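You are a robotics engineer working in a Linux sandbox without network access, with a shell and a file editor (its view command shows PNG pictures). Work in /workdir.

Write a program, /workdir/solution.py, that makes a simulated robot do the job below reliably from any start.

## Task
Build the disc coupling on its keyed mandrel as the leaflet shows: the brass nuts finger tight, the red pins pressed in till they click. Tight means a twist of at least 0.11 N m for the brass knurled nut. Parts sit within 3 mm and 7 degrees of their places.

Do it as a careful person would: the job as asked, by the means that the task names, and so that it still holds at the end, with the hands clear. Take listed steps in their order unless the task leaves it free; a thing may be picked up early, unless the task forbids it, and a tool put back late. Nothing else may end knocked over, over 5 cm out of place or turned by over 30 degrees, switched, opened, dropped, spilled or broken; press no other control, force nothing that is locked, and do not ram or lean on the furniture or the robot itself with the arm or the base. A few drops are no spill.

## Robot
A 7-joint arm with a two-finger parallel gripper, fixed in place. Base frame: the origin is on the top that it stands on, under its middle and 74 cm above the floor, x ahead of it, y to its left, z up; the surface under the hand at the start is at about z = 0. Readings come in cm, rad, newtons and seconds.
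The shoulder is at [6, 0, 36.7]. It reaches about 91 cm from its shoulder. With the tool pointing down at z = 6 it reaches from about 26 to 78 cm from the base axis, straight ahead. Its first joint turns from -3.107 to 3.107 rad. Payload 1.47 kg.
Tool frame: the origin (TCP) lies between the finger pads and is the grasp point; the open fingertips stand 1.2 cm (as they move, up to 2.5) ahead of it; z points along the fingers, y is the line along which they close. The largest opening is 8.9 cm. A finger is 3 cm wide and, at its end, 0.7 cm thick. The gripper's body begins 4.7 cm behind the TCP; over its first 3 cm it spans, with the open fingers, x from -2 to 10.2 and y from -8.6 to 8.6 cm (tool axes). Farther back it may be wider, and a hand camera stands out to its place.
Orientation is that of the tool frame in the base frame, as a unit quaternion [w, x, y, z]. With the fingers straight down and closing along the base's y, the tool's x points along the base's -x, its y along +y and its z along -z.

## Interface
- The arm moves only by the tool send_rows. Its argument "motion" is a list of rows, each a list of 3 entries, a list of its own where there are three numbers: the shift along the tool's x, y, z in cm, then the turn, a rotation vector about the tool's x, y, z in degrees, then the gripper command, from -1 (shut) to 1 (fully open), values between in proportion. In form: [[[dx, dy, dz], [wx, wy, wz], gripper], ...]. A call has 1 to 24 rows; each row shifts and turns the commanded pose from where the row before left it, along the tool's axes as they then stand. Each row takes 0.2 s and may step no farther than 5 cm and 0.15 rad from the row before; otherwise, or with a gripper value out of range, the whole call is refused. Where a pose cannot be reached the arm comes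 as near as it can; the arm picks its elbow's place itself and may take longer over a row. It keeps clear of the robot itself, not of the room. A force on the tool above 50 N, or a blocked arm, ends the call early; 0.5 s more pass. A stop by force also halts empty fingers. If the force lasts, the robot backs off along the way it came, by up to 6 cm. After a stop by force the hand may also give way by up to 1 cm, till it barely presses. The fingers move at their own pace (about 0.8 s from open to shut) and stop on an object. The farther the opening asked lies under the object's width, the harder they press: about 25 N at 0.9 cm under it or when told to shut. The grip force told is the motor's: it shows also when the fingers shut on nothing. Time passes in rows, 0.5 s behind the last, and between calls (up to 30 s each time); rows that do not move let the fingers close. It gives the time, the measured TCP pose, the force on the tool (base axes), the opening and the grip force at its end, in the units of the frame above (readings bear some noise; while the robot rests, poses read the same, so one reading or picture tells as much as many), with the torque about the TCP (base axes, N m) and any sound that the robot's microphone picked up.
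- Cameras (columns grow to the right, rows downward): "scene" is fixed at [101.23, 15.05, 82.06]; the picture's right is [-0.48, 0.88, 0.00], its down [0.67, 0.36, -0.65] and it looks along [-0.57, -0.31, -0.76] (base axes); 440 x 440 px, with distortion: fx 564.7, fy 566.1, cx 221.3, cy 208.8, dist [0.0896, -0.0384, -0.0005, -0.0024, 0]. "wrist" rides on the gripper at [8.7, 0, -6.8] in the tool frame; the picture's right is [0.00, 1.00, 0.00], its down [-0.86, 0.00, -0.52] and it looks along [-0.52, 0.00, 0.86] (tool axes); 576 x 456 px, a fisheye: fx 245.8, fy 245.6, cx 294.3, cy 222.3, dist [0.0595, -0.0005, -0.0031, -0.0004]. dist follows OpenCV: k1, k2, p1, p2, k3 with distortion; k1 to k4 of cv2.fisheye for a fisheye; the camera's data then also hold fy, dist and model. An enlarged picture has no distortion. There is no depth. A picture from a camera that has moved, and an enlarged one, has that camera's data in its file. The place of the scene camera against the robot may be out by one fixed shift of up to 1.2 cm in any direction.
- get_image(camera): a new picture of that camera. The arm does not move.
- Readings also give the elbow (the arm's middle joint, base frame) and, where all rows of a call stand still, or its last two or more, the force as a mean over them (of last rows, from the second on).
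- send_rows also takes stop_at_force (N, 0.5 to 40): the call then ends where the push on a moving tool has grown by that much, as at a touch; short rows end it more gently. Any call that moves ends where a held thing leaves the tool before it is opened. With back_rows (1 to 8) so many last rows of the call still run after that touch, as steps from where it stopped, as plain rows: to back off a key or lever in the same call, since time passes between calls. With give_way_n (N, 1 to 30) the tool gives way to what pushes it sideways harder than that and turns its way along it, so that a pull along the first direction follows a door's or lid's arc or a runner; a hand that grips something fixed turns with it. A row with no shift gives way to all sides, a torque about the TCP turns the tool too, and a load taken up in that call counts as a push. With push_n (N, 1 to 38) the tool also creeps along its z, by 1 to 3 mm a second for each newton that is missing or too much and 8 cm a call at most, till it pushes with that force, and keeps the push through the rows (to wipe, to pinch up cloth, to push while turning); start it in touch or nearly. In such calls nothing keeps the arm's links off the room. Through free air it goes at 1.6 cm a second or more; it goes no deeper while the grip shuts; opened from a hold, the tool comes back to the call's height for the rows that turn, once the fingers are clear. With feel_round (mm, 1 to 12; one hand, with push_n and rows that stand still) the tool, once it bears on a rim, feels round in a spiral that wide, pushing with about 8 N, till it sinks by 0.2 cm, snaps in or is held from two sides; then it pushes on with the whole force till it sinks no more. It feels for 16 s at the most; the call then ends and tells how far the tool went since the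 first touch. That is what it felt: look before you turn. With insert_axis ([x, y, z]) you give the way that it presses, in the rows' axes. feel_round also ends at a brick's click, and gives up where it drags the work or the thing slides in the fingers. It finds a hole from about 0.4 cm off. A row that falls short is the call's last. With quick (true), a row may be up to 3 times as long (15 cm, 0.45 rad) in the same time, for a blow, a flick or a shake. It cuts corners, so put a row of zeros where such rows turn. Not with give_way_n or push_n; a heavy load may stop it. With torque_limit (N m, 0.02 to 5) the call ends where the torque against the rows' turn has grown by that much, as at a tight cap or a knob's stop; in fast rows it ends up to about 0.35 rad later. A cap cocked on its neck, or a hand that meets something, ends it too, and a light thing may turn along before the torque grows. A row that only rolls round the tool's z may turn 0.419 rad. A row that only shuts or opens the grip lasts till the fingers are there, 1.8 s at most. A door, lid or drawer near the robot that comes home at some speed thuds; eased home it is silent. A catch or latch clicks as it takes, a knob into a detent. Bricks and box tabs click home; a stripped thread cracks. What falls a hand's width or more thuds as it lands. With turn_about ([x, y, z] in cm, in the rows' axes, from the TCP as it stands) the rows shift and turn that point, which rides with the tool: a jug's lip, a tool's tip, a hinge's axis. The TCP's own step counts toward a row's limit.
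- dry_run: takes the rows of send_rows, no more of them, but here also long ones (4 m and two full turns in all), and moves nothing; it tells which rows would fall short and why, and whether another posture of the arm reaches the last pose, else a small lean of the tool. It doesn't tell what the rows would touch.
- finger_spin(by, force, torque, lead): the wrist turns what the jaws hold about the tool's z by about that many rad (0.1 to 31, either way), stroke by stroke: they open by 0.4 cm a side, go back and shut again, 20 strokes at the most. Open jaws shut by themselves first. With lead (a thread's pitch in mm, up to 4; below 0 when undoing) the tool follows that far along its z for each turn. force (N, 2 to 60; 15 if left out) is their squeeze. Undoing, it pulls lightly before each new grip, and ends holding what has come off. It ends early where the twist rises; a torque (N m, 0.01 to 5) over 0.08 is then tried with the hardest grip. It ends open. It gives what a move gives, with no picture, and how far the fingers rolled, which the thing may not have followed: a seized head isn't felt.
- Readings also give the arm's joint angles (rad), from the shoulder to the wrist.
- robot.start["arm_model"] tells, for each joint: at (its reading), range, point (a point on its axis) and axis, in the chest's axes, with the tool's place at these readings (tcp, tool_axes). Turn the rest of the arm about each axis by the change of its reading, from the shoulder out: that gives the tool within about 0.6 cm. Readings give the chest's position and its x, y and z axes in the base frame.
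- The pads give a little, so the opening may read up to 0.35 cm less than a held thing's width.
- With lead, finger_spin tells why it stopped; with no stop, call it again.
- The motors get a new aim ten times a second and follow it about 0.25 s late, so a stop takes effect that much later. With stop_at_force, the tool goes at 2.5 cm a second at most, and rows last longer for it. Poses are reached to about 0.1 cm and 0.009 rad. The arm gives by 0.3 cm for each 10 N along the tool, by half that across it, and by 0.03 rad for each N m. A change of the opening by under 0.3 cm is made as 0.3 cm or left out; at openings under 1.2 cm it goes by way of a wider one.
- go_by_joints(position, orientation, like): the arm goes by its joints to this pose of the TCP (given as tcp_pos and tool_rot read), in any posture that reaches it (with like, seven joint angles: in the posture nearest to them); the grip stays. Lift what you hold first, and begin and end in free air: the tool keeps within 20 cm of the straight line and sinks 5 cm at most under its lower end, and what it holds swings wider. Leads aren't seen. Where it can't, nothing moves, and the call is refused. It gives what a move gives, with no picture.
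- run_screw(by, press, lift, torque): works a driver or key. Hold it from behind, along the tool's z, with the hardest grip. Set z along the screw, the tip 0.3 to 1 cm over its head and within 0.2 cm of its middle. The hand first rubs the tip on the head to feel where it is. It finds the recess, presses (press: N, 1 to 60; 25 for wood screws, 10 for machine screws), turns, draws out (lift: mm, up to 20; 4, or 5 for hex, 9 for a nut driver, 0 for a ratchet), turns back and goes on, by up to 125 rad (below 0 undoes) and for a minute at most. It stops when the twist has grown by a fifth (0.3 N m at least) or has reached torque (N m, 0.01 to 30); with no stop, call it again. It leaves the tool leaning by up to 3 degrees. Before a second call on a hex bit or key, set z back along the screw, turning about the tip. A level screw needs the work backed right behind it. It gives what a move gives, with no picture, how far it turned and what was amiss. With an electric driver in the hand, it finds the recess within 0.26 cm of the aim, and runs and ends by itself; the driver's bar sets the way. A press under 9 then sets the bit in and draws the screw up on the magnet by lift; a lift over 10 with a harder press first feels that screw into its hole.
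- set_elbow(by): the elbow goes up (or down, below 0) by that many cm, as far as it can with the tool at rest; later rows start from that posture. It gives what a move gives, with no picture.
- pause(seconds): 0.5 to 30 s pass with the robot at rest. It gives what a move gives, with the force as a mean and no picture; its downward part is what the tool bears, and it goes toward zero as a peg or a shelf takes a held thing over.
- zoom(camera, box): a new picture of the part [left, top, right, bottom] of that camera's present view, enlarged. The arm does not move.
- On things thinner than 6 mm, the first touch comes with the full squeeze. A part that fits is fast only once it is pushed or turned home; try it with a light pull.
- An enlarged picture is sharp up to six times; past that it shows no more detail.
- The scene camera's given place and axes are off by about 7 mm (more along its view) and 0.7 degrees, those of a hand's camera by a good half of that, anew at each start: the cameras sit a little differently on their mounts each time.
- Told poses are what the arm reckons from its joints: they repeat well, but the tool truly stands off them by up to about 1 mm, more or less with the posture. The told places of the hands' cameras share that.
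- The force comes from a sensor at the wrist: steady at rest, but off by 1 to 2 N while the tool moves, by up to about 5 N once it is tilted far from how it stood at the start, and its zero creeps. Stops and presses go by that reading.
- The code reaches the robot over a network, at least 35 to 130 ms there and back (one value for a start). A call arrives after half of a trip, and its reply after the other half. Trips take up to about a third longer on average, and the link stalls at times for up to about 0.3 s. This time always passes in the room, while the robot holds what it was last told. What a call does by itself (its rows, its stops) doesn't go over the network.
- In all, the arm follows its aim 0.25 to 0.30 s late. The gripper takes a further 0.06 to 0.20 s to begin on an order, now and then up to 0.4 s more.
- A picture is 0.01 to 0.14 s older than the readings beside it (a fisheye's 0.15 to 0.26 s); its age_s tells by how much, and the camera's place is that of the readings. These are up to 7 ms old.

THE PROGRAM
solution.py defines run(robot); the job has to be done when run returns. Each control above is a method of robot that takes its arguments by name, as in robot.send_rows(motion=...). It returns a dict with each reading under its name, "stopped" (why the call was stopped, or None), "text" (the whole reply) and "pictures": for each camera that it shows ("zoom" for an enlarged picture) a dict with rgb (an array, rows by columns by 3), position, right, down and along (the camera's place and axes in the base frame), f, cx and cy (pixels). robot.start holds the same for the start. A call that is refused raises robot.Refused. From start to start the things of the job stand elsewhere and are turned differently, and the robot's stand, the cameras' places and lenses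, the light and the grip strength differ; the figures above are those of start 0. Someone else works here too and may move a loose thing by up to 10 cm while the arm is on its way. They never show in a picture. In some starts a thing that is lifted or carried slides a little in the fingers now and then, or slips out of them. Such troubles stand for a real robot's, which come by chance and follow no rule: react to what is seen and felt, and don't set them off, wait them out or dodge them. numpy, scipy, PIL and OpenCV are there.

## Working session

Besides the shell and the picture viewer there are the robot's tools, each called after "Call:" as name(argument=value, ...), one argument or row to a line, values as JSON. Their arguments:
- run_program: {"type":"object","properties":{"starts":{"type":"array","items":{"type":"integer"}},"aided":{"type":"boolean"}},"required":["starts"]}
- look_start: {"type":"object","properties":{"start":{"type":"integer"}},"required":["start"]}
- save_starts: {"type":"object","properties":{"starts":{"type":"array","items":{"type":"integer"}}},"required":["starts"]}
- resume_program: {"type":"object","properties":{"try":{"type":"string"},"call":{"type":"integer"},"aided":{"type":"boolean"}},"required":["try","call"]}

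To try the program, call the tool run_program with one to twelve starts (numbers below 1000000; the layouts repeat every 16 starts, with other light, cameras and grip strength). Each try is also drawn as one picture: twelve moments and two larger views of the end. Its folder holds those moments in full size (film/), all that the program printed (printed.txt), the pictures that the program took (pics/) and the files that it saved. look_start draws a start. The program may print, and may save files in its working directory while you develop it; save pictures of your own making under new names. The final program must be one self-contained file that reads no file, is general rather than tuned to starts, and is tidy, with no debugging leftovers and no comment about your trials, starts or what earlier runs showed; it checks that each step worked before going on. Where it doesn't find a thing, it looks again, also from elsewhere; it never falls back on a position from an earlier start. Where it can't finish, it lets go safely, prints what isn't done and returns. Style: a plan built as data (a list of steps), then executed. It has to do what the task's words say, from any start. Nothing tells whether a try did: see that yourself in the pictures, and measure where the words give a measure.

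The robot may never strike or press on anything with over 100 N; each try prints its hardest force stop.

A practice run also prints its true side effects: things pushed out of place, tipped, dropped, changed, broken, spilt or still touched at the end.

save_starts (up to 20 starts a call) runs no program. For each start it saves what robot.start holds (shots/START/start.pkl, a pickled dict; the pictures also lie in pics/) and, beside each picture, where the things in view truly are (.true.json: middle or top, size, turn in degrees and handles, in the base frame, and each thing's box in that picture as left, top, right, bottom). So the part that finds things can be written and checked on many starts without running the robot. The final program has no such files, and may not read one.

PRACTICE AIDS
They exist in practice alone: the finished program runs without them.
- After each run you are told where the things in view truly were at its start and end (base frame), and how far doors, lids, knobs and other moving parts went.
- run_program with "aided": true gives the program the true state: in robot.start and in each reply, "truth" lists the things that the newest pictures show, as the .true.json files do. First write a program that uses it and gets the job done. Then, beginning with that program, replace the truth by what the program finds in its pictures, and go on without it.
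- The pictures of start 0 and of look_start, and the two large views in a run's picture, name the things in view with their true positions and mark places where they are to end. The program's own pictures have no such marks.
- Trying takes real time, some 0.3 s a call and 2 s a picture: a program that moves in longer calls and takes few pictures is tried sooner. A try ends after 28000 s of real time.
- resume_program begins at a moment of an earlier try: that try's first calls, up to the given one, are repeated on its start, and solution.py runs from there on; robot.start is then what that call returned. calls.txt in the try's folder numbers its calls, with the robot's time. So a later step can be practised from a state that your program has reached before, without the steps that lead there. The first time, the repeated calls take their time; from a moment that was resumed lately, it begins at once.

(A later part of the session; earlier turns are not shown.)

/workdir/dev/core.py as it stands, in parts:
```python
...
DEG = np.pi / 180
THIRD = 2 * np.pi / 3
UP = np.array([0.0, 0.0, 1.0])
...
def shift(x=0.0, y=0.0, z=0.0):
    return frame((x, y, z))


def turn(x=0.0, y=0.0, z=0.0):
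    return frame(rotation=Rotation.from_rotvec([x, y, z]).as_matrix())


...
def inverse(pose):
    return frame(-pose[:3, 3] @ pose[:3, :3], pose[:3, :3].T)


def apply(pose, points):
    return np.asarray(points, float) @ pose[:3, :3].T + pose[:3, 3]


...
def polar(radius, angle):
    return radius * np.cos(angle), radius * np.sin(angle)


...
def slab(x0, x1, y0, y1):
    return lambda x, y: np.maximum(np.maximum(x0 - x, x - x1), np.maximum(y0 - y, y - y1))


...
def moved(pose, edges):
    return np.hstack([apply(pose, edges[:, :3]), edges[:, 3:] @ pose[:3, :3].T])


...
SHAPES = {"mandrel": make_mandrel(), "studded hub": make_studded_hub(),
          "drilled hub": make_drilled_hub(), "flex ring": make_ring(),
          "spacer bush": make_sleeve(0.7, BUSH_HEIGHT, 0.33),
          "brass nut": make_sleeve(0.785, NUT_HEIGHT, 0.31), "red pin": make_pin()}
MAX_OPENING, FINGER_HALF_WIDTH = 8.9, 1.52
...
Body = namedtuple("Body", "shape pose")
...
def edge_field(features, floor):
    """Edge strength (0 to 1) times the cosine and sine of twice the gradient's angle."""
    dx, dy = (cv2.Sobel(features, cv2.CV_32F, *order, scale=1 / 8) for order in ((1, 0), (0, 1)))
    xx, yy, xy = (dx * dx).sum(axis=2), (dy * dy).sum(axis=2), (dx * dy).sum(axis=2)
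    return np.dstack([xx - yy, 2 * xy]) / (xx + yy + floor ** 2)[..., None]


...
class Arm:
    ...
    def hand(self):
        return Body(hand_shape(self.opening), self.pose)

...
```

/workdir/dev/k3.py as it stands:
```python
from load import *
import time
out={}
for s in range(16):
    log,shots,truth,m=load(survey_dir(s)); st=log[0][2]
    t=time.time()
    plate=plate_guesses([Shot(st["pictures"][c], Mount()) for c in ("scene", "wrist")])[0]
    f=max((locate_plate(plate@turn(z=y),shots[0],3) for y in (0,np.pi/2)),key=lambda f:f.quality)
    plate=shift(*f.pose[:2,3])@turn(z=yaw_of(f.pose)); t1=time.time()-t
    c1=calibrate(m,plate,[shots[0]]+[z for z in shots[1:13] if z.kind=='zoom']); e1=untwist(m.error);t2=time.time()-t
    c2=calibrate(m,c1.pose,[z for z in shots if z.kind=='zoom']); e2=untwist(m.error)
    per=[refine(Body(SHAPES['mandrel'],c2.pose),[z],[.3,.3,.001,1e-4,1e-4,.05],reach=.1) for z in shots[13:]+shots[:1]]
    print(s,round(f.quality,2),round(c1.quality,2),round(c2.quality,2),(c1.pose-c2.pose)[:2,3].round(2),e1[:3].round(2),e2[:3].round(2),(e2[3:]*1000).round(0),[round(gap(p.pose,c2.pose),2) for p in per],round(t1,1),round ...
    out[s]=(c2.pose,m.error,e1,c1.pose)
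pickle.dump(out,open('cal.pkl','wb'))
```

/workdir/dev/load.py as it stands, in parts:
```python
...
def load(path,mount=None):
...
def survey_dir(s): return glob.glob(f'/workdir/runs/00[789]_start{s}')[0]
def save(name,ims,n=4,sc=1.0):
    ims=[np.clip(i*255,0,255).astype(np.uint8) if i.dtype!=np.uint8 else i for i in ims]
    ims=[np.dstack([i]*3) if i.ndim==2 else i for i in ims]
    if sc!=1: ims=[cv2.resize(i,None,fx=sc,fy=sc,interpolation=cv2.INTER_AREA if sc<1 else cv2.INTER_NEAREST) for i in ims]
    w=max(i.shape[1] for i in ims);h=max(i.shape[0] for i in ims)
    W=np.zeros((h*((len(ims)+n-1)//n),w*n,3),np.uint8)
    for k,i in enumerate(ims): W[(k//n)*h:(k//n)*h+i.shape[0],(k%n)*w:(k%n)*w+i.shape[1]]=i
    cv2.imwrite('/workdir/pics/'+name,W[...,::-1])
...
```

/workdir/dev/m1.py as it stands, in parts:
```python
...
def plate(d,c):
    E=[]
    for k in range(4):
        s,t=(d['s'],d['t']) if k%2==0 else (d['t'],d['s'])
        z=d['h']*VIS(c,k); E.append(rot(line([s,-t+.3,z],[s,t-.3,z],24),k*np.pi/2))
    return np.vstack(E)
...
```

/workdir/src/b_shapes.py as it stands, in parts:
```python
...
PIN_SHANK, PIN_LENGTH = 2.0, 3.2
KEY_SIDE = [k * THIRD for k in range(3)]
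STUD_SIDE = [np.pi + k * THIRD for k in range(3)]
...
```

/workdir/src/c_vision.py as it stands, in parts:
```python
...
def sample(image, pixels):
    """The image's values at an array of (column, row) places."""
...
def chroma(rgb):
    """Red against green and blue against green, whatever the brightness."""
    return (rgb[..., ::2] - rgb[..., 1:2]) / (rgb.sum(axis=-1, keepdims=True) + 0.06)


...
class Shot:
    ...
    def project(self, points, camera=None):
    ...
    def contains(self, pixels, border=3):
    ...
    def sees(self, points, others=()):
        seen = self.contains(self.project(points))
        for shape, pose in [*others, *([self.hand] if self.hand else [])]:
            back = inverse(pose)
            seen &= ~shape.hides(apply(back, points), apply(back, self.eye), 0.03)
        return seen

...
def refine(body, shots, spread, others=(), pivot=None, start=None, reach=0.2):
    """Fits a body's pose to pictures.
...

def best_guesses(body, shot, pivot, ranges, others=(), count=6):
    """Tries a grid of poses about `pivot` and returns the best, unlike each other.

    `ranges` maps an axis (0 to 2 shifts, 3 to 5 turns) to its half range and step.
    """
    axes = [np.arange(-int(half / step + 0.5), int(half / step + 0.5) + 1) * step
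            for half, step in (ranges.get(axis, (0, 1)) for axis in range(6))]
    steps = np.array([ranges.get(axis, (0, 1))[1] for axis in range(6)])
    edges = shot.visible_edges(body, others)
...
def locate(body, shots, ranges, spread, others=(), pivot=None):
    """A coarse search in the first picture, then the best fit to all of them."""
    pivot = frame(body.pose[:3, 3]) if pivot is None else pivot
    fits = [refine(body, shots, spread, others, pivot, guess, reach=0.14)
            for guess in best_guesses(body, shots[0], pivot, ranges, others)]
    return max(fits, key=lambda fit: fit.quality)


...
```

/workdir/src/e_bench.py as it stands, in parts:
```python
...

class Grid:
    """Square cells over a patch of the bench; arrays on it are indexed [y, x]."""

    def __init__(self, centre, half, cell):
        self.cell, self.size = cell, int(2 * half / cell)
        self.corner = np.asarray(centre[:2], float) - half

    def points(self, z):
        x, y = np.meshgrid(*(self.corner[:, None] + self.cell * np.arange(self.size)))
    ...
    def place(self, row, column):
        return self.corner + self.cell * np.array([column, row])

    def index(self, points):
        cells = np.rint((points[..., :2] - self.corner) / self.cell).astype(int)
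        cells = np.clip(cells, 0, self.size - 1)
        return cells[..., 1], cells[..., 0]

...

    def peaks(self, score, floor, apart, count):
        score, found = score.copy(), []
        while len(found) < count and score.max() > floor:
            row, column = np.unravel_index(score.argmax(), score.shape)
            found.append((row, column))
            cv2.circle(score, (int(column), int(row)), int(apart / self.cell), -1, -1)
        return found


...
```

View /workdir/pics/a.png

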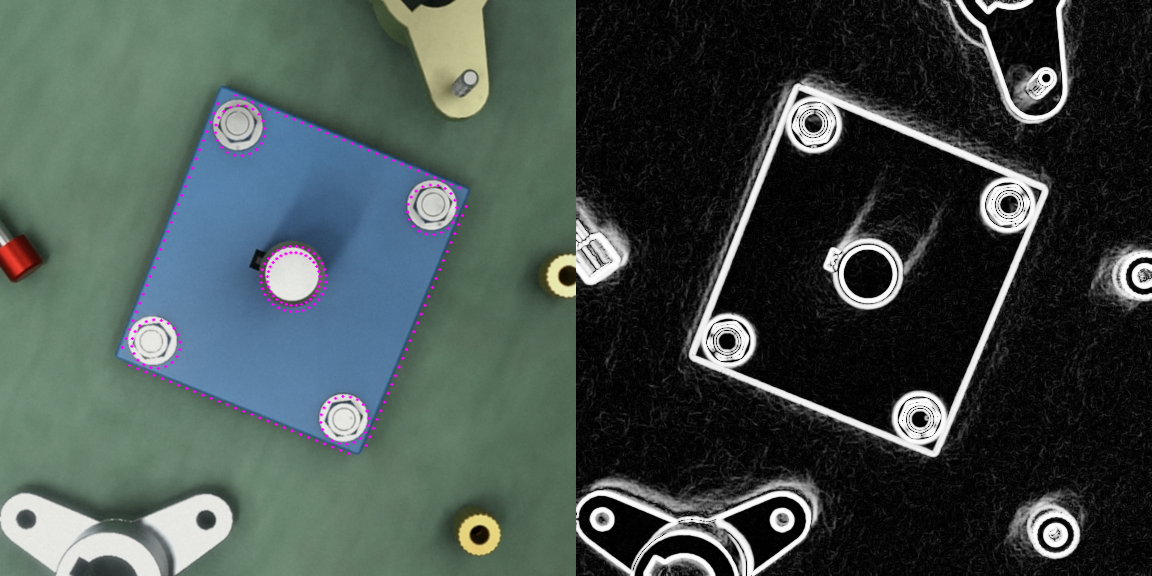

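```bash
cd /workdir; python3 - <<'E'
p='src/c_vision.py'; s=open(p).read()
s=s.replace('''    fits = [refine(body, shots, spread, others, pivot, guess, reach=0.14)
''','''    fits = [refine(body, shots, spread, others, pivot, guess, reach=1.3 * ranges[0][1] + 0.02)
''').replace("others=(), count=6)","others=(), count=4)")
open(p,'w').write(s)
E
cat >> src/e_bench.py <<'E'


def bench_tint(shots, plate):
    """The chroma of the bench top, as seen round the plate."""
    places = apply(plate, [(*polar(radius, angle), 0) for radius in (9, 12, 15)
                           for angle in np.arange(0, 2 * np.pi, 0.1)])
    return np.median(np.vstack([chroma(sample(shot.smooth, shot.project(places)))
                                [shot.sees(places)] for shot in shots]), axis=0)


def bare_bench(shot, tint):
    """The pixels that show the bench top or the yellow tape on it."""
    colour = chroma(shot.smooth)
    bare = (np.linalg.norm(colour - tint, axis=2) < 0.042) & (shot.smooth.mean(axis=2) > 0.09)
    tape = (colour[..., 1] < tint[1] - 0.15) & (colour[..., 0] < tint[0] + 0.2)
    flat = cv2.morphologyEx((bare | tape).astype(np.uint8), cv2.MORPH_OPEN, np.ones((3, 3)))
    flat |= cv2.dilate(tape.astype(np.uint8), np.ones((5, 5)))
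    _, labels, stats, _ = cv2.connectedComponentsWithStats(flat)
    return (flat & (stats[:, cv2.CC_STAT_AREA] > 1500)[labels]).astype(np.float32)


class Relief:
    """How high things stand on the bench: whatever no picture shows to be free air."""

    LEVELS = [*np.arange(0.5, 4, 0.5), *np.arange(4, 8, 1.0), *np.arange(8, TALLEST, 2.0), TALLEST]

    def __init__(self, centre, shots, tint):
        self.grid = Grid(centre, 66, 0.4)
        masks = [bare_bench(shot, tint) for shot in shots]

        def free(z):
            points, seen = self.grid.points(z), 0
            for shot, mask in zip(shots, masks):
                pixels = shot.project(points)
                seen = seen | ((sample(mask, pixels) > 0.9) & shot.contains(pixels))
            return seen.astype(bool)

        self.bare = cv2.morphologyEx(free(0).astype(np.uint8), cv2.MORPH_OPEN, np.ones((3, 3)))
        self.top = cv2.fillConvexPoly(np.zeros_like(self.bare),
                                      cv2.convexHull(cv2.findNonZero(self.bare)), 1) > 0
        self.heights, standing = np.zeros(self.top.shape, np.float32), self.top.copy()
        for z, above in zip(self.LEVELS, [*self.LEVELS[1:], TALLEST]):
            self.heights[standing & ~free(z)] = above
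E
sed -i 's/^KEY_SIDE = /TALLEST = 27.5\nKEY_SIDE = /' src/b_shapes.py
cd dev; python3 k3.py | cut -c1-18 | tr '\n' '|'; cat > k4.py <<'E'
from load import *
import time
cal=pickle.load(open('cal.pkl','rb'))
ims=[]
for s in (0,1,3,4,6,8,11,15):
    log,shots,truth,m=load(survey_dir(s)); m.error=cal[s][1]
    w=shots[1:13]
    t=time.time()
    tint=bench_tint(w,cal[s][0]); R=Relief(cal[s][0][:3,3],w,tint); print(time.time()-t)
    im=cv2.applyColorMap((np.sqrt(R.heights/28)*255).astype(np.uint8),cv2.COLORMAP_TURBO)[...,::-1].copy(); im[~R.top]=255
    for th in truth:
        r,c=R.grid.index(np.array(th['centre'])); cv2.circle(im,(int(c),int(r)),1,(255,255,255),-1)
    ims.append(im[::-1])
save('a.png',ims,4,1.3)
E
python3 k4.py
```

```text
0 0.99 0.92 0.91 [|1 1.0 0.92 0.92 [-|2 0.96 0.86 0.86 [|3 1.0 0.92 0.94 [ |4 1.0 0.91 0.89 [ |5 1.0 0.91 0.86 [-|6 1.0 0.9 0.9 [0.0|7 0.98 0.84 0.85 [|8 0.97 0.9 0.88 [-|9 1.0 0.92 0.87 [ |10 1.0 0.92 0.9 [0|11 1.0 0.92 0.92 [|12 1.0 0.92 0.92 [|13 1.0 0.93 0.9 [ |14 0.99 0.89 0.87 |15 0.98 0.91 0.87 |4.231175184249878
4.468714475631714
4.596980810165405
4.632042169570923
4.656069993972778
4.567439079284668
4.818463563919067
4.639987468719482
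```

View /workdir/pics/a.png

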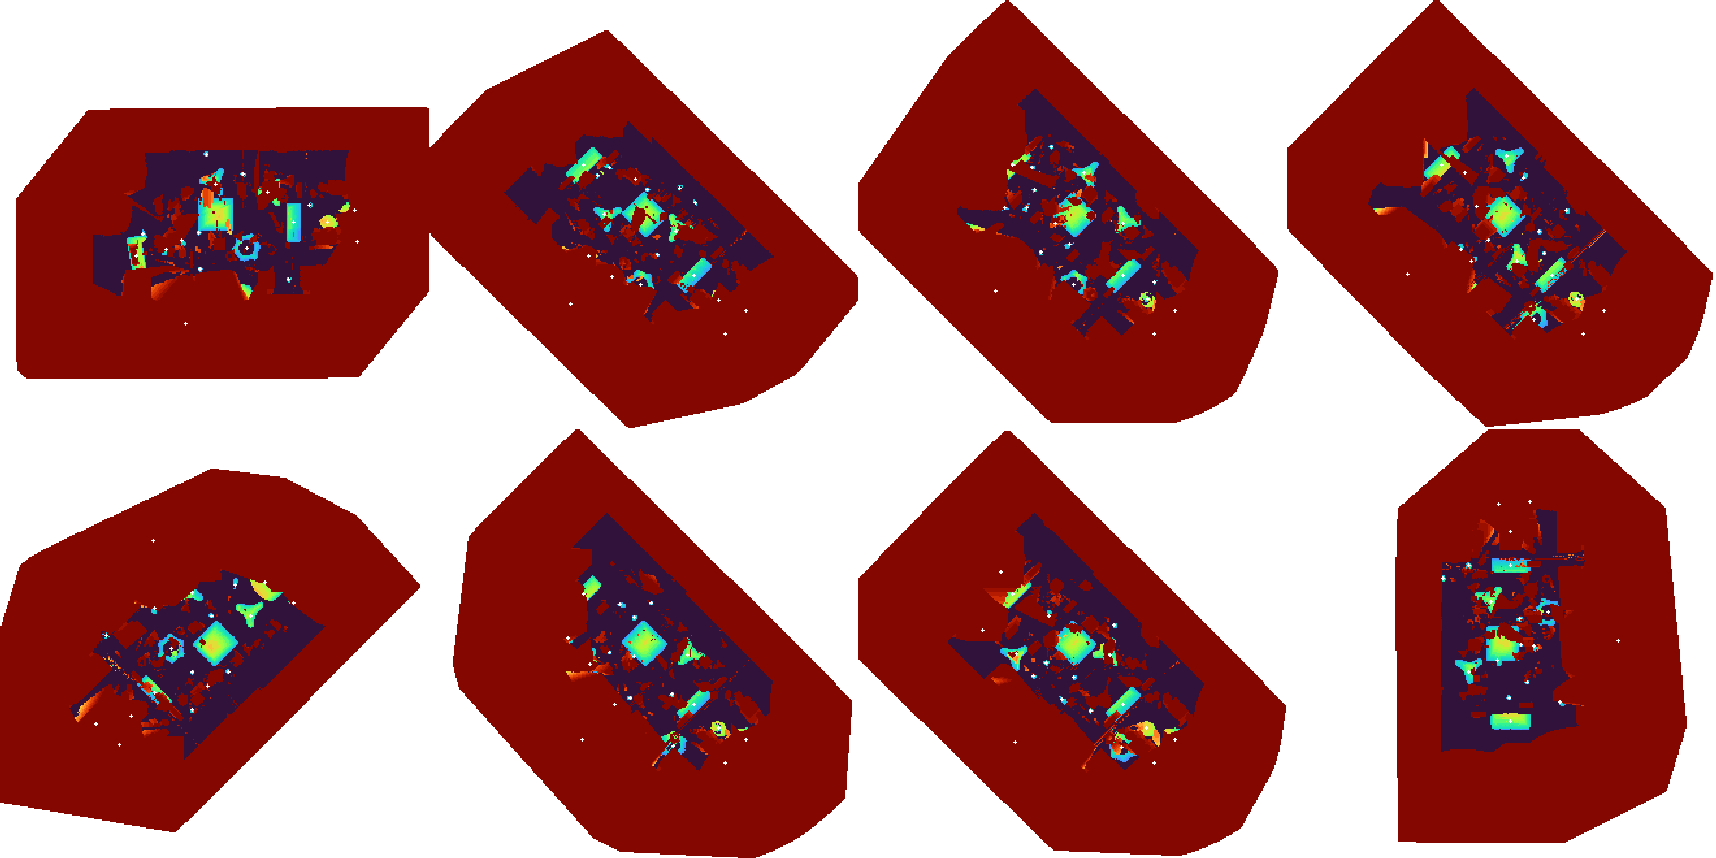

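```bash
cd /workdir; python3 - <<'E'
p='src/e_bench.py'; s=open(p).read()
a=s.index('class Relief:')
s=s[:a]+'''def carve(grid, shots, tint):
    """How high things may stand on each cell, and which cells belong to the bench top.

    Air is free where some picture shows the bare bench through it.  Small things reach up to
    the first free level; large ones, such as the leaflet, may also overhang.
    """
    masks, ground = [bare_bench(shot, tint) for shot in shots], grid.points(0)

    def free(points):
        pixels = [shot.project(points) for shot in shots]
        return np.any([(sample(mask, where) > 0.9) & shot.contains(where)
                       for shot, mask, where in zip(shots, masks, pixels)], axis=0)

    bare = grid.grow(grid.grow(free(ground), -0.5), 0.5)
    outline = cv2.convexHull(cv2.findNonZero(bare.astype(np.uint8)))
    top = grid.grow(cv2.fillConvexPoly(np.zeros(bare.shape, np.uint8), outline, 1), -1.5)
    hidden = ~bare
    for shot, mask in zip(shots, masks):
        pixels = shot.project(ground)
        fingertips = shot.project(apply(shot.hand.pose, (FINGER_HALF_WIDTH, 0, 2.5)))[1]
        hidden |= (shot.contains(pixels) & (pixels[..., 1] < fingertips - 15)
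                   & (sample(mask, pixels) < 0.5))
    large = hidden & grid.grow(grid.grow(hidden, -8), 11)
    heights, rising = np.zeros(bare.shape, np.float32), top & hidden
    levels = [*np.arange(0.5, 4, 0.5), *np.arange(4, 8), *np.arange(8, TALLEST, 2), TALLEST]
    for z, above in zip(levels, levels[1:]):
        solid = rising.copy()
        solid[rising] = ~free(ground[rising] + z * UP)
        heights[solid] = above
        rising &= solid | large
    return heights, top
'''
s=s.replace('''    def peaks(self''','''    def grow(self, mask, by):
        """The mask grown by so many cm, or shrunk if that is negative."""
        if by < 0:
            return ~self.grow(mask == 0, -by)
        distance = cv2.distanceTransform((mask == 0).astype(np.uint8), cv2.DIST_L2, 5)
        return distance * self.cell <= by

    def peaks(self''')
open(p,'w').write(s)
E
cd dev; cat > k4.py <<'E'
from load import *
import time,sys
cal=pickle.load(open('cal.pkl','rb'))
ims=[]
for s in map(int,sys.argv[1:]):
    log,shots,truth,m=load(survey_dir(s)); m.error=cal[s][1]
    w=shots[1:13]
    t=time.time(); grid=Grid(cal[s][0][:3,3],66,.4)
    tint=bench_tint(w,cal[s][0]); H,top=carve(grid,w,tint); print(round(time.time()-t,1),end=' ')
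    im=cv2.applyColorMap((np.sqrt(H/28)*255).astype(np.uint8),cv2.COLORMAP_TURBO)[...,::-1].copy(); im[~top]=255
    for th in truth:
        r,c=grid.index(np.array(th['centre'])); cv2.circle(im,(int(c),int(r)),1,(255,255,255),-1)
        if th['name']=='leaflet':
            P=apply(shift(*th['centre'])@turn(z=th['yaw']*DEG),[(a*th['size'][0]/2,b*th['size'][1]/2,0) for a,b in((1,1),(1,-1),(-1,-1),(-1,1))])
            r,c=grid.index(P); cv2.polylines(im,[np.column_stack([c,r]).astype(np.int32)],True,(255,255,255))
    ims.append(im[::-1])
save('a.png',ims,4,1.3)
E
python3 k4.py 0 1 3 4 6 8 11 15 12 14 5 9
```

```text
1.3 1.1 1.3 1.1 1.2 1.3 1.2 1.2 1.3 1.3 1.3 1.5 
```

View /workdir/pics/a.png

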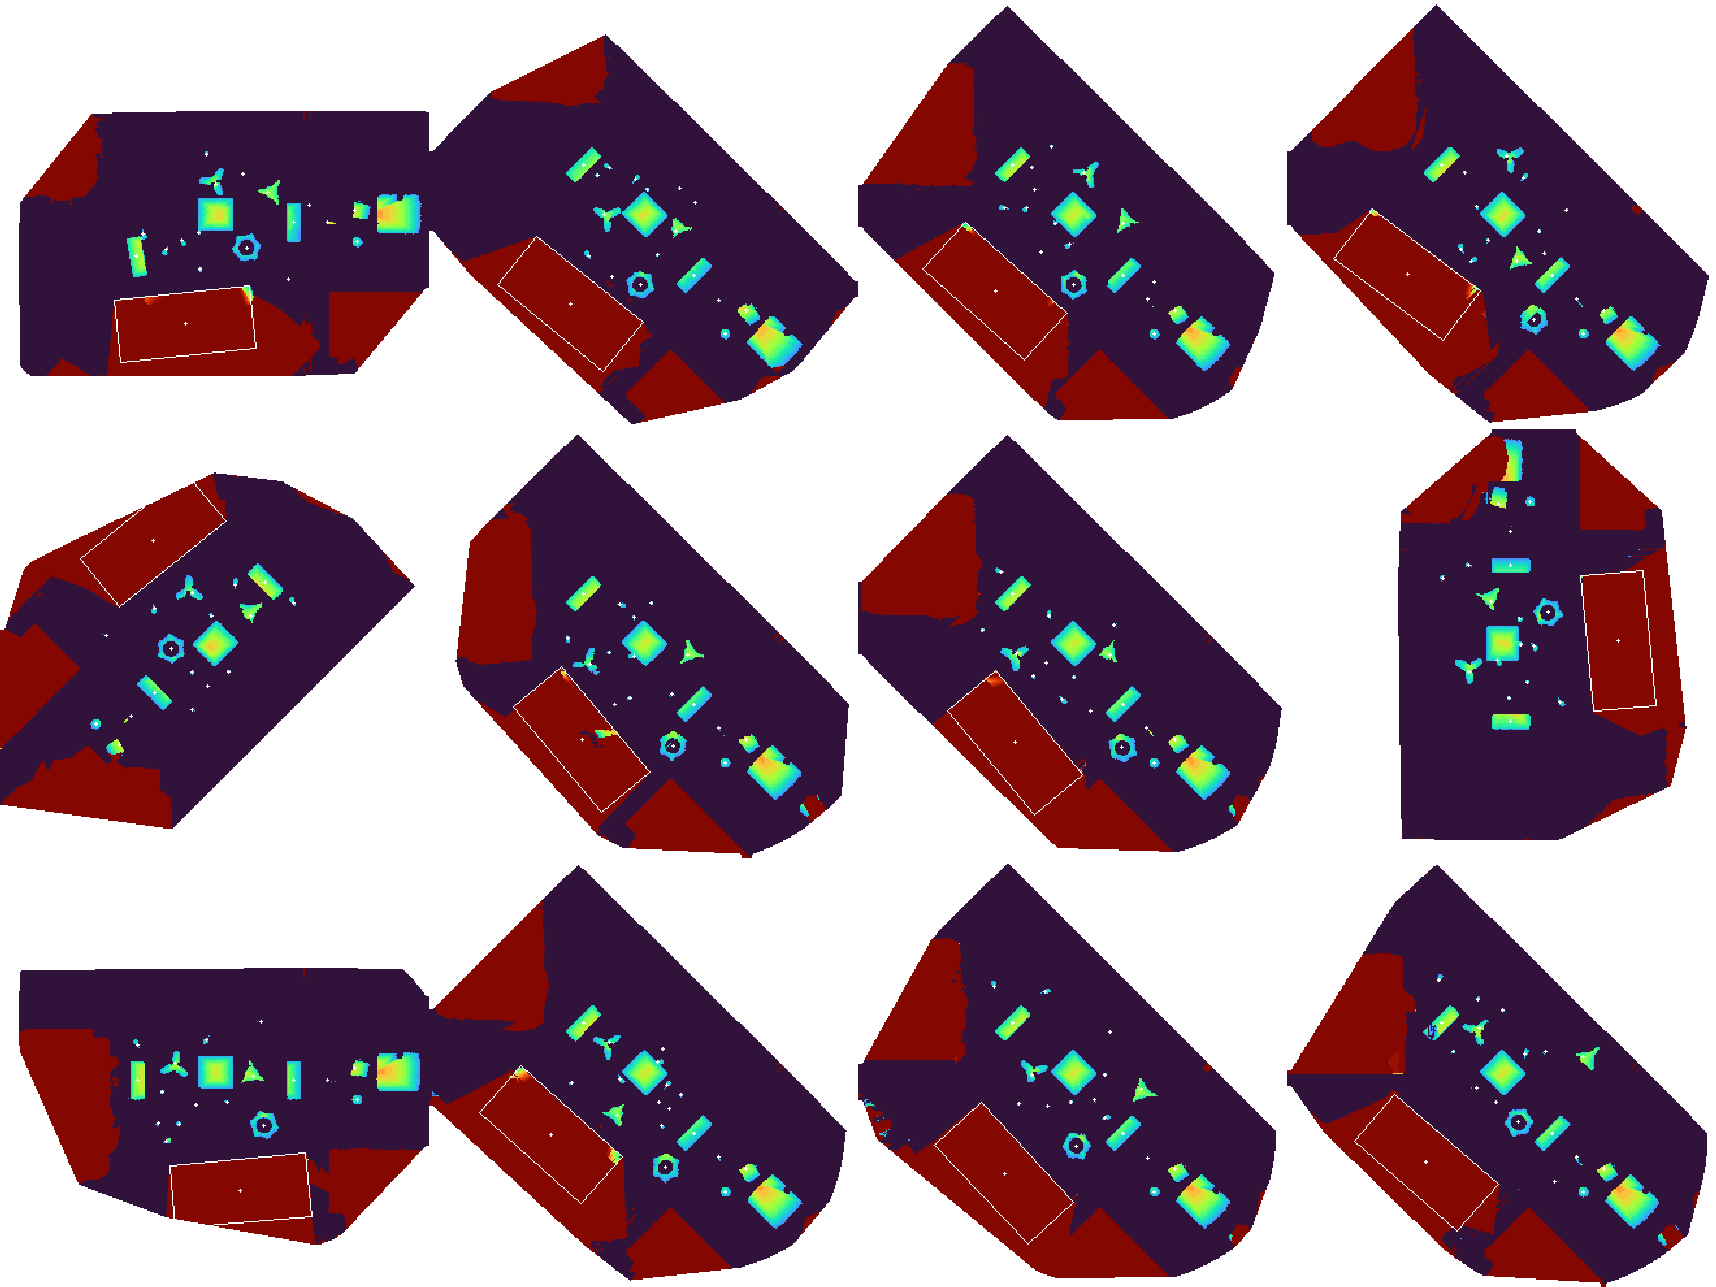

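```bash
cd /workdir; python3 - <<'E'
p='src/e_bench.py'; s=open(p).read()
a=s.index('def bare_bench(')
s=s[:a]+'''def bare_bench(shot, tint):
    """The pixels that show the bare bench top."""
    bare = np.linalg.norm(chroma(shot.smooth) - tint, axis=2) < 0.042
    bare &= shot.smooth.mean(axis=2) > 0.09
    bare = cv2.morphologyEx(bare.astype(np.uint8), cv2.MORPH_OPEN, np.ones((3, 3)))
    _, labels, stats, _ = cv2.connectedComponentsWithStats(bare)
    return (bare & (stats[:, cv2.CC_STAT_AREA] > 150)[labels]).astype(np.float32)


def carve(grid, shots, tint, plate):
    """How high things may stand on each cell, and which cells belong to the bench top.

    Air is free where some picture shows the bare bench through it.  A large hidden area is
    taken for a leaflet, whose face leans away from the plate.
    """
    masks, ground = [bare_bench(shot, tint) for shot in shots], grid.points(0)

    def free(points):
        pixels = [shot.project(points) for shot in shots]
        return np.any([(sample(mask, where) > 0.7) & shot.contains(where)
                       for shot, mask, where in zip(shots, masks, pixels)], axis=0)

    bare = grid.grow(grid.grow(free(ground), -0.5), 0.5)
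    outline = cv2.convexHull(cv2.findNonZero(bare.astype(np.uint8)))
    top = grid.grow(cv2.fillConvexPoly(np.zeros(bare.shape, np.uint8), outline, 1), -1.5)
    hidden = ~bare
    for shot, mask in zip(shots, masks):
        pixels = shot.project(ground)
        fingertips = shot.project(apply(shot.hand.pose, (FINGER_HALF_WIDTH, 0, 2.5)))[1]
        hidden |= (shot.contains(pixels) & (pixels[..., 1] < fingertips - 15)
                   & (sample(mask, pixels) < 0.5))
    large = top & hidden & grid.grow(grid.grow(hidden, -8), 11)
    heights, small = np.zeros(bare.shape, np.float32), top & hidden & ~large
    levels = [0.8, 1.2, *np.arange(1.6, 4.1, 0.6), *np.arange(5, 10)]
    for z, above in zip(levels, levels[1:]):
        heights[small] = np.where(free(ground[small] + z * UP), heights[small], above)
    inward = -np.sign((ground - plate[:3, 3]) @ plate[:3, 0])[..., None] * plate[:3, 0]
    behind = large.copy()
    for depth in np.arange(0.5, 10, 0.5):
        heights[behind] = min(TALLEST, 3 * depth + 1)
        behind &= large[grid.index(ground + depth * inward)]
    return heights, top
'''
open(p,'w').write(s)
E
cd dev; sed -i 's/carve(grid,w,tint)/carve(grid,w,tint,cal[s][0])/; s/; cv2.circle(im,(int(c),int(r)),1,(255,255,255),-1)/; im[r,c]=255/; s/ims.append(im\[::-1\])/ims.append(im[::-1][50:280,50:280])/; s/4,1.3)/4,1.9)/' k4.py; python3 k4.py 0 1 3 4 6 8 11 15 12 14 5 9
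```

```text
0.7 0.9 1.0 0.9 0.8 0.9 0.9 1.0 0.9 1.0 0.9 1.0 
```

View /workdir/pics/a.png

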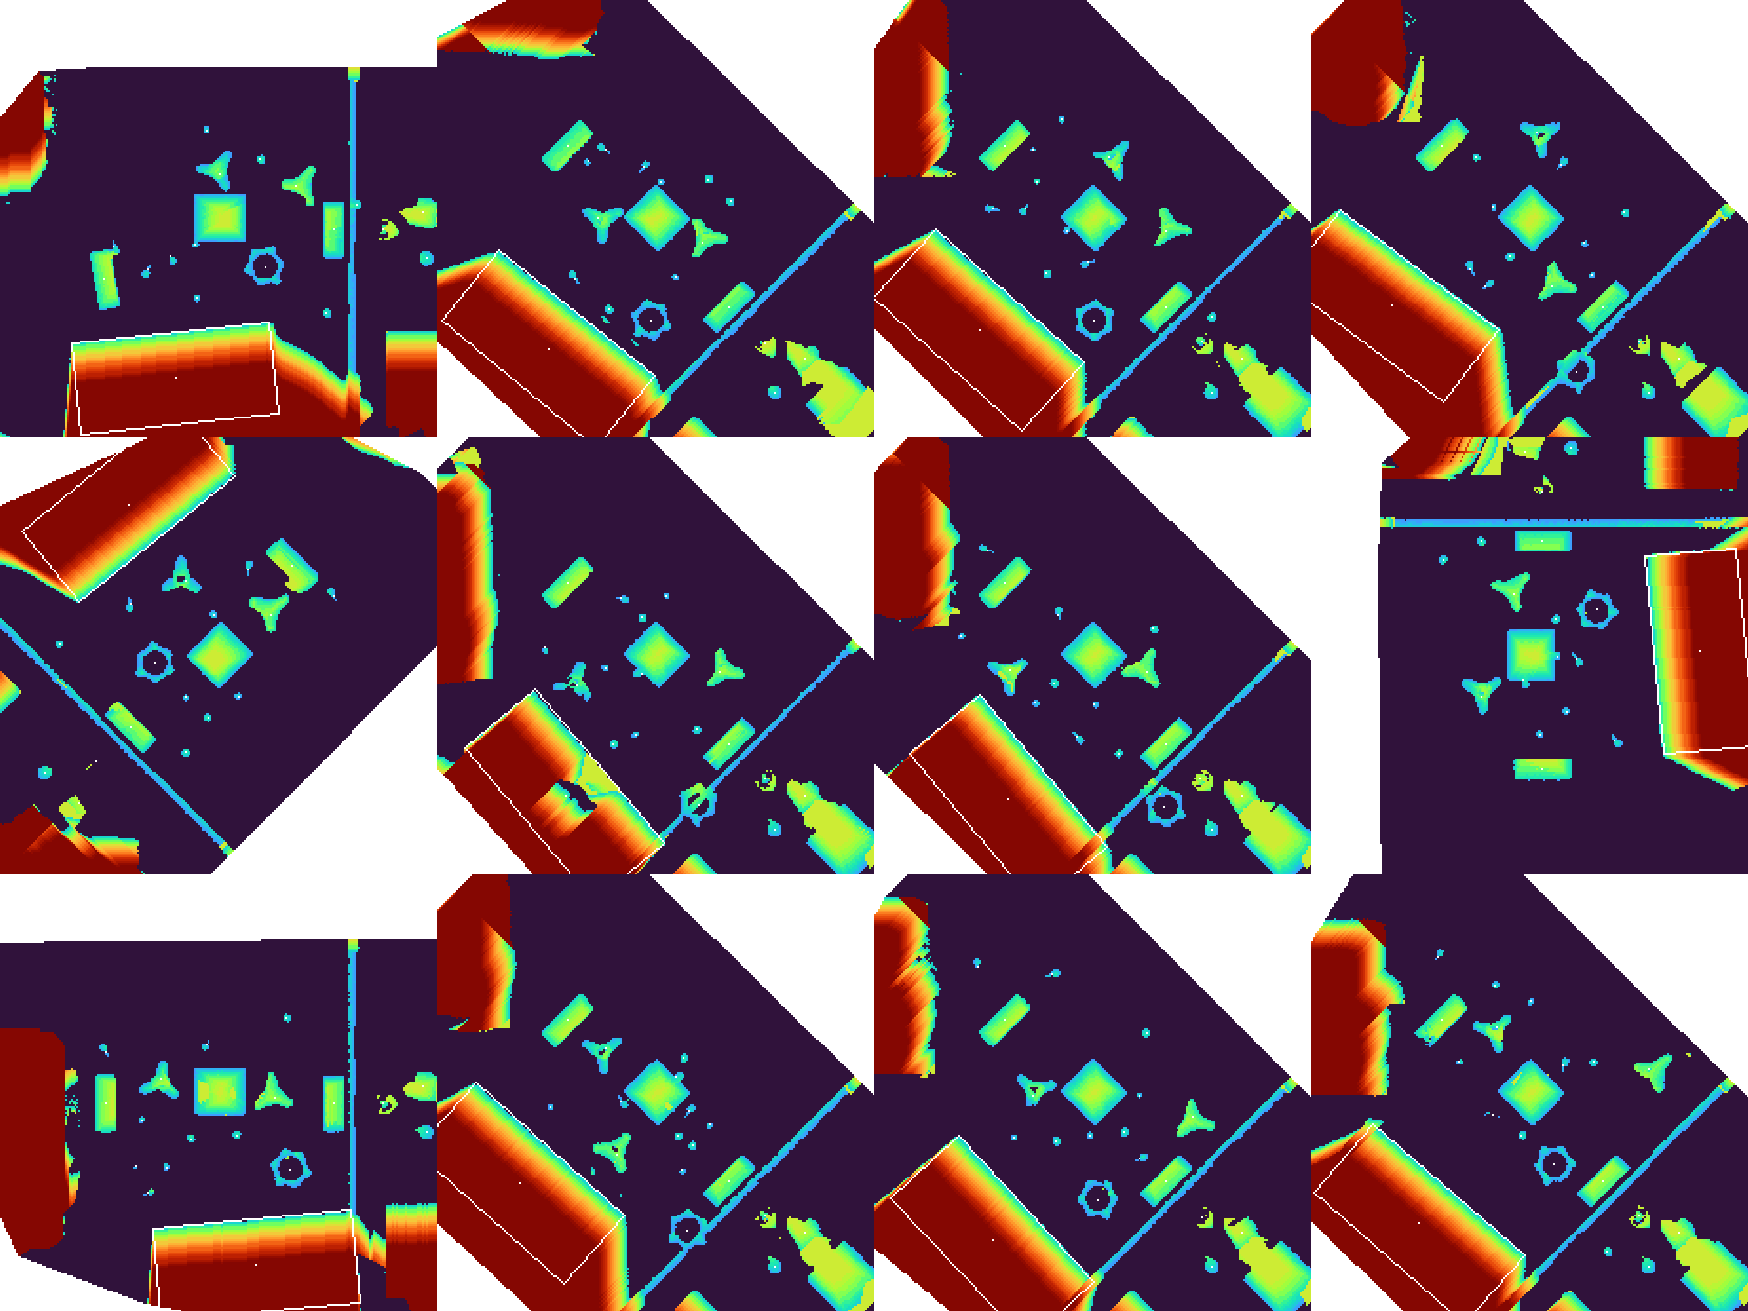

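```bash
cd /workdir/dev; python3 - <<'E'
from load import *
cal=pickle.load(open('cal.pkl','rb'))
np.set_printoptions(precision=2,suppress=True)
for s in range(0,16,2):
    log,shots,truth,m=load(survey_dir(s)); m.error=cal[s][1]
    w=shots[1:13]; tint=bench_tint(w,cal[s][0])
    def col(P):
        v=np.vstack([chroma(sample(z.smooth,z.project(P)))[z.sees(P)] for z in w if z.kind=='zoom'])-tint
        return np.percentile(v,[3,50,97],axis=0).T
    nb=[t for t in truth if t['name']=='nut block'][0]; pb=[t for t in truth if t['name']=='pin block'][0]
    d=np.array(nb['centre'])[:2]-cal[s][0][:2,3]; ax=cal[s][0][:2,1]*np.sign(d@cal[s][0][:2,1])
    P=np.array([[*(np.array(nb['centre'][:2])+ax*a+cal[s][0][:2,0]*b),0] for a in (3.8,4.0,4.2) for b in np.linspace(-5,5,20)])
    B=apply(shift(*pb['centre'][:2],2.4)@turn(z=pb['yaw']*DEG),[(a,b,0) for a in(-1.5,-1,1,1.5) for b in np.linspace(-5,5,20)])
    N=np.array([[t['centre'][0]+x,t['centre'][1]+y,1.6] for t in truth if 'knurled' in t['name'] for x,y in [polar(.55,a) for a in range(6)]])
    S=np.array([[t['centre'][0]+x,t['centre'][1]+y,1.0] for t in truth if 'spacer' in t['name'] for x,y in [polar(.53,a) for a in range(6)]])
    print(s,'tape',*col(P),'wood',*col(B),'nut',*col(N),'spacer',*col(S))
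E
```

```text
0 tape [0.13 0.13 0.14] [-0.22 -0.19 -0.17] wood [0.12 0.13 0.14] [-0.06 -0.03 -0.02] nut [0.09 0.13 0.15] [-0.13 -0.09 -0.07] spacer [0.06 0.07 0.08] [0.03 0.05 0.06]
2 tape [0.12 0.13 0.13] [-0.2  -0.18 -0.17] wood [0.12 0.13 0.14] [-0.05 -0.04 -0.03] nut [0.06 0.06 0.14] [-0.11 -0.06  0.  ] spacer [0.06 0.06 0.07] [0.04 0.05 0.06]
4 tape [0.12 0.13 0.13] [-0.2  -0.17 -0.17] wood [0.11 0.13 0.14] [-0.05 -0.03 -0.01] nut [0.06 0.09 0.14] [-0.11 -0.07  0.07] spacer [0.05 0.06 0.07] [0.04 0.07 0.08]
6 tape [0.12 0.12 0.12] [-0.18 -0.18 -0.17] wood [0.1  0.11 0.13] [-0.04 -0.02 -0.01] nut [0.05 0.11 0.14] [-0.12 -0.09  0.05] spacer [0.05 0.05 0.07] [0.04 0.05 0.06]
8 tape [0.11 0.12 0.12] [-0.19 -0.18 -0.17] wood [0.1  0.11 0.13] [-0.05 -0.03 -0.01] nut [0.07 0.07 0.13] [-0.12 -0.04  0.05] spacer [0.06 0.07 0.07] [0.04 0.06 0.06]
10 tape [0.12 0.13 0.13] [-0.21 -0.19 -0.18] wood [0.11 0.12 0.14] [-0.05 -0.03 -0.02] nut [0.08 0.11 0.14] [-0.13 -0.09  0.04] spacer [0.06 0.07 0.08] [0.03 0.04 0.04]
12 tape [0.12 0.12 0.13] [-0.21 -0.18 -0.17] wood [0.11 0.12 0.13] [-0.05 -0.03 -0.01] nut [0.07 0.08 0.13] [-0.12 -0.03  0.05] spacer [0.06 0.07 0.07] [0.05 0.05 0.06]
14 tape [0.12 0.13 0.13] [-0.2  -0.18 -0.17] wood [0.11 0.12 0.14] [-0.05 -0.03 -0.02] nut [0.07 0.08 0.14] [-0.11 -0.07  0.05] spacer [0.06 0.06 0.07] [0.04 0.05 0.06]
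```

```bash
cd /workdir; python3 - <<'E'
p='src/e_bench.py'; s=open(p).read()
a=s.index('def bare_bench('); b=s.index('def carve(')
s=s[:a]+'''def patches(mask, area):
    """The mask without its specks and without patches smaller than `area`."""
    mask = cv2.morphologyEx(mask.astype(np.uint8), cv2.MORPH_OPEN, np.ones((3, 3)))
    _, labels, stats, _ = cv2.connectedComponentsWithStats(mask)
    return mask & (stats[:, cv2.CC_STAT_AREA] > area)[labels]


def bare_bench(shot, tint):
    """The pixels that show the bare bench top or the yellow tape on it."""
    colour, lit = chroma(shot.smooth) - tint, shot.smooth.mean(axis=2) > 0.09
    bare = patches(lit & (np.linalg.norm(colour, axis=2) < 0.042), 150)
    tape = patches(lit & (np.linalg.norm(colour - TAPE_TINT, axis=2) < 0.045), 300)
    return (bare | cv2.dilate(tape, np.ones((7, 7)))).astype(np.float32)


'''+s[b:]
s=s.replace('''    large = top & hidden & grid.grow(grid.grow(hidden, -8), 11)
''','''    large = hidden & grid.grow(grid.grow(hidden, -8), 11)
    large = top & grid.grow(grid.grow(large, 5), -5)
''').replace('''    inward = ''','''    heights = np.maximum(heights, 7 * grid.grow(heights > 6.5, 1))
    inward = ''').replace('''class Grid:''','''TAPE_TINT = (0.125, -0.185)


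class Grid:''')
s+='''

def from_above(grid, shots, z, values):
    """The mean over the pictures of `values` of each, laid flat on the plane at height z."""
    points, total, views = grid.points(z), 0, 0
    for shot in shots:
        pixels = shot.project(points)
        seen = shot.contains(pixels)[..., None]
        total, views = total + seen * values(shot, pixels), views + seen
    return (total / np.maximum(views, 1.3)).astype(np.float32)


def outline_guesses(grid, shots, shape, z, yaws, count):
    """Upright poses where the edges of a shape at height z match those in the pictures."""
    field = from_above(grid, shots, z, lambda s, at: edge_field(sample(s.features, at), 0.015))
    field = cv2.GaussianBlur(field, (0, 0), 0.7)
    middle, scores = int(shape.extent / grid.cell) + 1, []
    for yaw in yaws:
        edges = moved(turn(z=yaw), shape.rims[abs(shape.rims[:, 2] - z) < 0.1])
        columns, rows = (np.rint(edges[:, :2] / grid.cell).astype(int) + middle).T
        kernel = np.zeros((2 * middle + 1, 2 * middle + 1, 2), np.float32)
        wanted = np.column_stack([edges[:, 4] ** 2 - edges[:, 3] ** 2, -2 * edges[:, 3] * edges[:, 4]])
        np.add.at(kernel, (rows, columns), wanted / len(edges))
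        scores.append(sum(cv2.filter2D(field[..., k], -1, kernel[..., k]) for k in (0, 1)))
    scores = np.array(scores)
    return [shift(*grid.place(*cell)) @ turn(z=yaws[scores[:, cell[0], cell[1]].argmax()])
            for cell in grid.peaks(scores.max(axis=0), 0.15, 1.2, count)]
'''
open(p,'w').write(s)
E
cd dev; cat > k5.py <<'E'
from load import *
import time,sys
cal=pickle.load(open('cal.pkl','rb'))
NAMES={'studded hub':'studded hub','drilled hub':'drilled hub','flex ring':'bushed flex ring','spacer bush':'spacer bush','brass nut':'brass knurled nut','red pin':'red drive pin'}
for s in map(int,sys.argv[1:]):
    log,shots,truth,m=load(survey_dir(s)); m.error=cal[s][1]
    w=[z for z in shots[1:13] if z.kind=='zoom']
    grid=Grid(cal[s][0][:3,3],45,.125); t=time.time()
    for k,z,yaws,n in (('studded hub',2.8,np.arange(0,THIRD,3*DEG),3),('drilled hub',.9,np.arange(0,THIRD,3*DEG),3),('flex ring',.3,np.arange(0,THIRD,3*DEG),3),('spacer bush',1,[0],14),('brass nut',1.6,[0],12)):
        o=[]
        for g in outline_guesses(grid,w,SHAPES[k],z,yaws,n):
            f=refine(Body(SHAPES[k],g),w,[.3,.3,.03,.001,.001,.1])
            near=min(truth,key=lambda th:np.hypot(*(np.array(th['centre'][:2])-g[:2,3])))
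            d=np.hypot(*(np.array(near['centre'][:2])-g[:2,3]))
            o.append(('*' if near['name']==NAMES[k] and d<1.5 else near['name'][:3] if d<6 else '?')+f'{f.quality:.2f}')
        print(s,k[:6],*o)
    print(round(time.time()-t,1))
E
python3 k5.py 0 6 8 11
```

```text
0 studde *0.92 dri0.40 ?0.34
0 drille *0.94 ?0.33 bus0.23
0 flex r *0.93 ?0.42 nut0.11
0 spacer *0.84 *0.82 bus0.64 bus0.56 bus0.47 *0.89 bra0.50 bra0.54 blu0.37 ?0.71 ?0.73 bra0.52 ?0.42 ?0.71
0 brass  *0.76 *0.78 bus0.52 bus0.40 *0.73 bus0.49 spa0.38 ?0.68 ?0.47 ?0.60 spa0.36 ?0.49
8.7
6 studde *0.94 dri0.25 ?0.26
6 drille *0.86 dri0.28 bus0.22
6 flex r *0.91 dri0.18 ?0.31
6 spacer *0.80 *0.85 *0.80 bus0.56 bus0.53 bus0.45 bra0.53 dri0.49 ?0.54 blu0.62 ?0.65 dri0.44 bra0.47 dri0.34
6 brass  *0.73 *0.71 bus0.60 bus0.49 bus0.47 *0.78 spa0.35 ?0.56 ?0.70 ?0.54 blu0.60 dri0.26
10.7
8 studde *0.92 dri0.26 ?0.38
8 drille *0.88 dri0.28 dri0.27
8 flex r *0.88 dri0.16 ?0.27
8 spacer *0.86 *0.85 *0.83 ?0.48 bra0.47 bus0.85 bus0.93 bus1.00 bra0.49 blu0.49 red0.46 ?0.51 dri0.49 red0.59
8 brass  *0.79 *0.82 *0.72 ?0.49 bus0.42 bus0.47 bus0.50 spa0.37 spa0.48 ?0.42 bra0.64 blu0.64
9.7
11 studde *0.93 dri0.44 ?0.41
11 drille *0.92 bus0.30 bus0.22
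11 flex r *0.91 ?0.32 ?0.33
11 spacer *0.79 *0.85 *0.92 bus0.62 bus0.85 ?0.68 bus0.83 ?0.54 bra0.44 blu0.54 dri0.33 ?0.54 red0.62 nut0.45
11 brass  *0.81 spa0.37 bus0.64 bus0.62 ?0.52 *0.78 *0.80 spa0.43 bus0.47 ?0.58 ?0.55 ?0.53
10.2
```

```bash
cd /workdir/dev; python3 - <<'E'
from load import *
cal=pickle.load(open('cal.pkl','rb'))
ims=[]
for s in range(16):
    log,shots,truth,m=load(survey_dir(s)); P=cal[s][0]
    for t in truth:
        if t['size'][0]<2:
            l=apply(inverse(P),t['centre']); d=slab(-4.8,4.8,-5.2,5.2)(l[0],l[1])
            if d<1.8: print(s,t['name'],l.round(1),round(d,2),t['tilt'],t['foot_top_z'])
    if s in (8,14,15): ims+=[shots[i].rgb for i in (0,13,14,15)]
save('a.png',ims,4,.7)
E
```

```text
0 spacer bush [-5.7  5.3  0.5] 0.87 0 [0.0, 1.0]
1 spacer bush [6.1 4.9 0.5] 1.33 0 [0.0, 1.0]
2 spacer bush [0.6 6.2 0.5] 0.96 0 [0.0, 1.0]
3 spacer bush [ 5.9 -2.2  0.5] 1.15 0 [0.0, 1.0]
8 red drive pin [5.1 0.6 1.2] 0.27 111 [-0.2, 2.6]
10 spacer bush [ 1.7 -6.7  0.5] 1.49 0 [0.0, 1.0]
13 red drive pin [0.6 6.8 0.7] 1.57 90 [-0.3, 1.7]
14 red drive pin [ 6.6 -3.9  0.7] 1.77 90 [-0.1, 1.5]
14 red drive pin [-5.1  0.5  1.2] 0.29 112 [-0.2, 2.6]
15 spacer bush [-5.5  0.2  0.5] 0.69 0 [0.0, 1.0]
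15 red drive pin [1.5 5.3 1.3] 0.13 117 [-0.2, 2.8]
```

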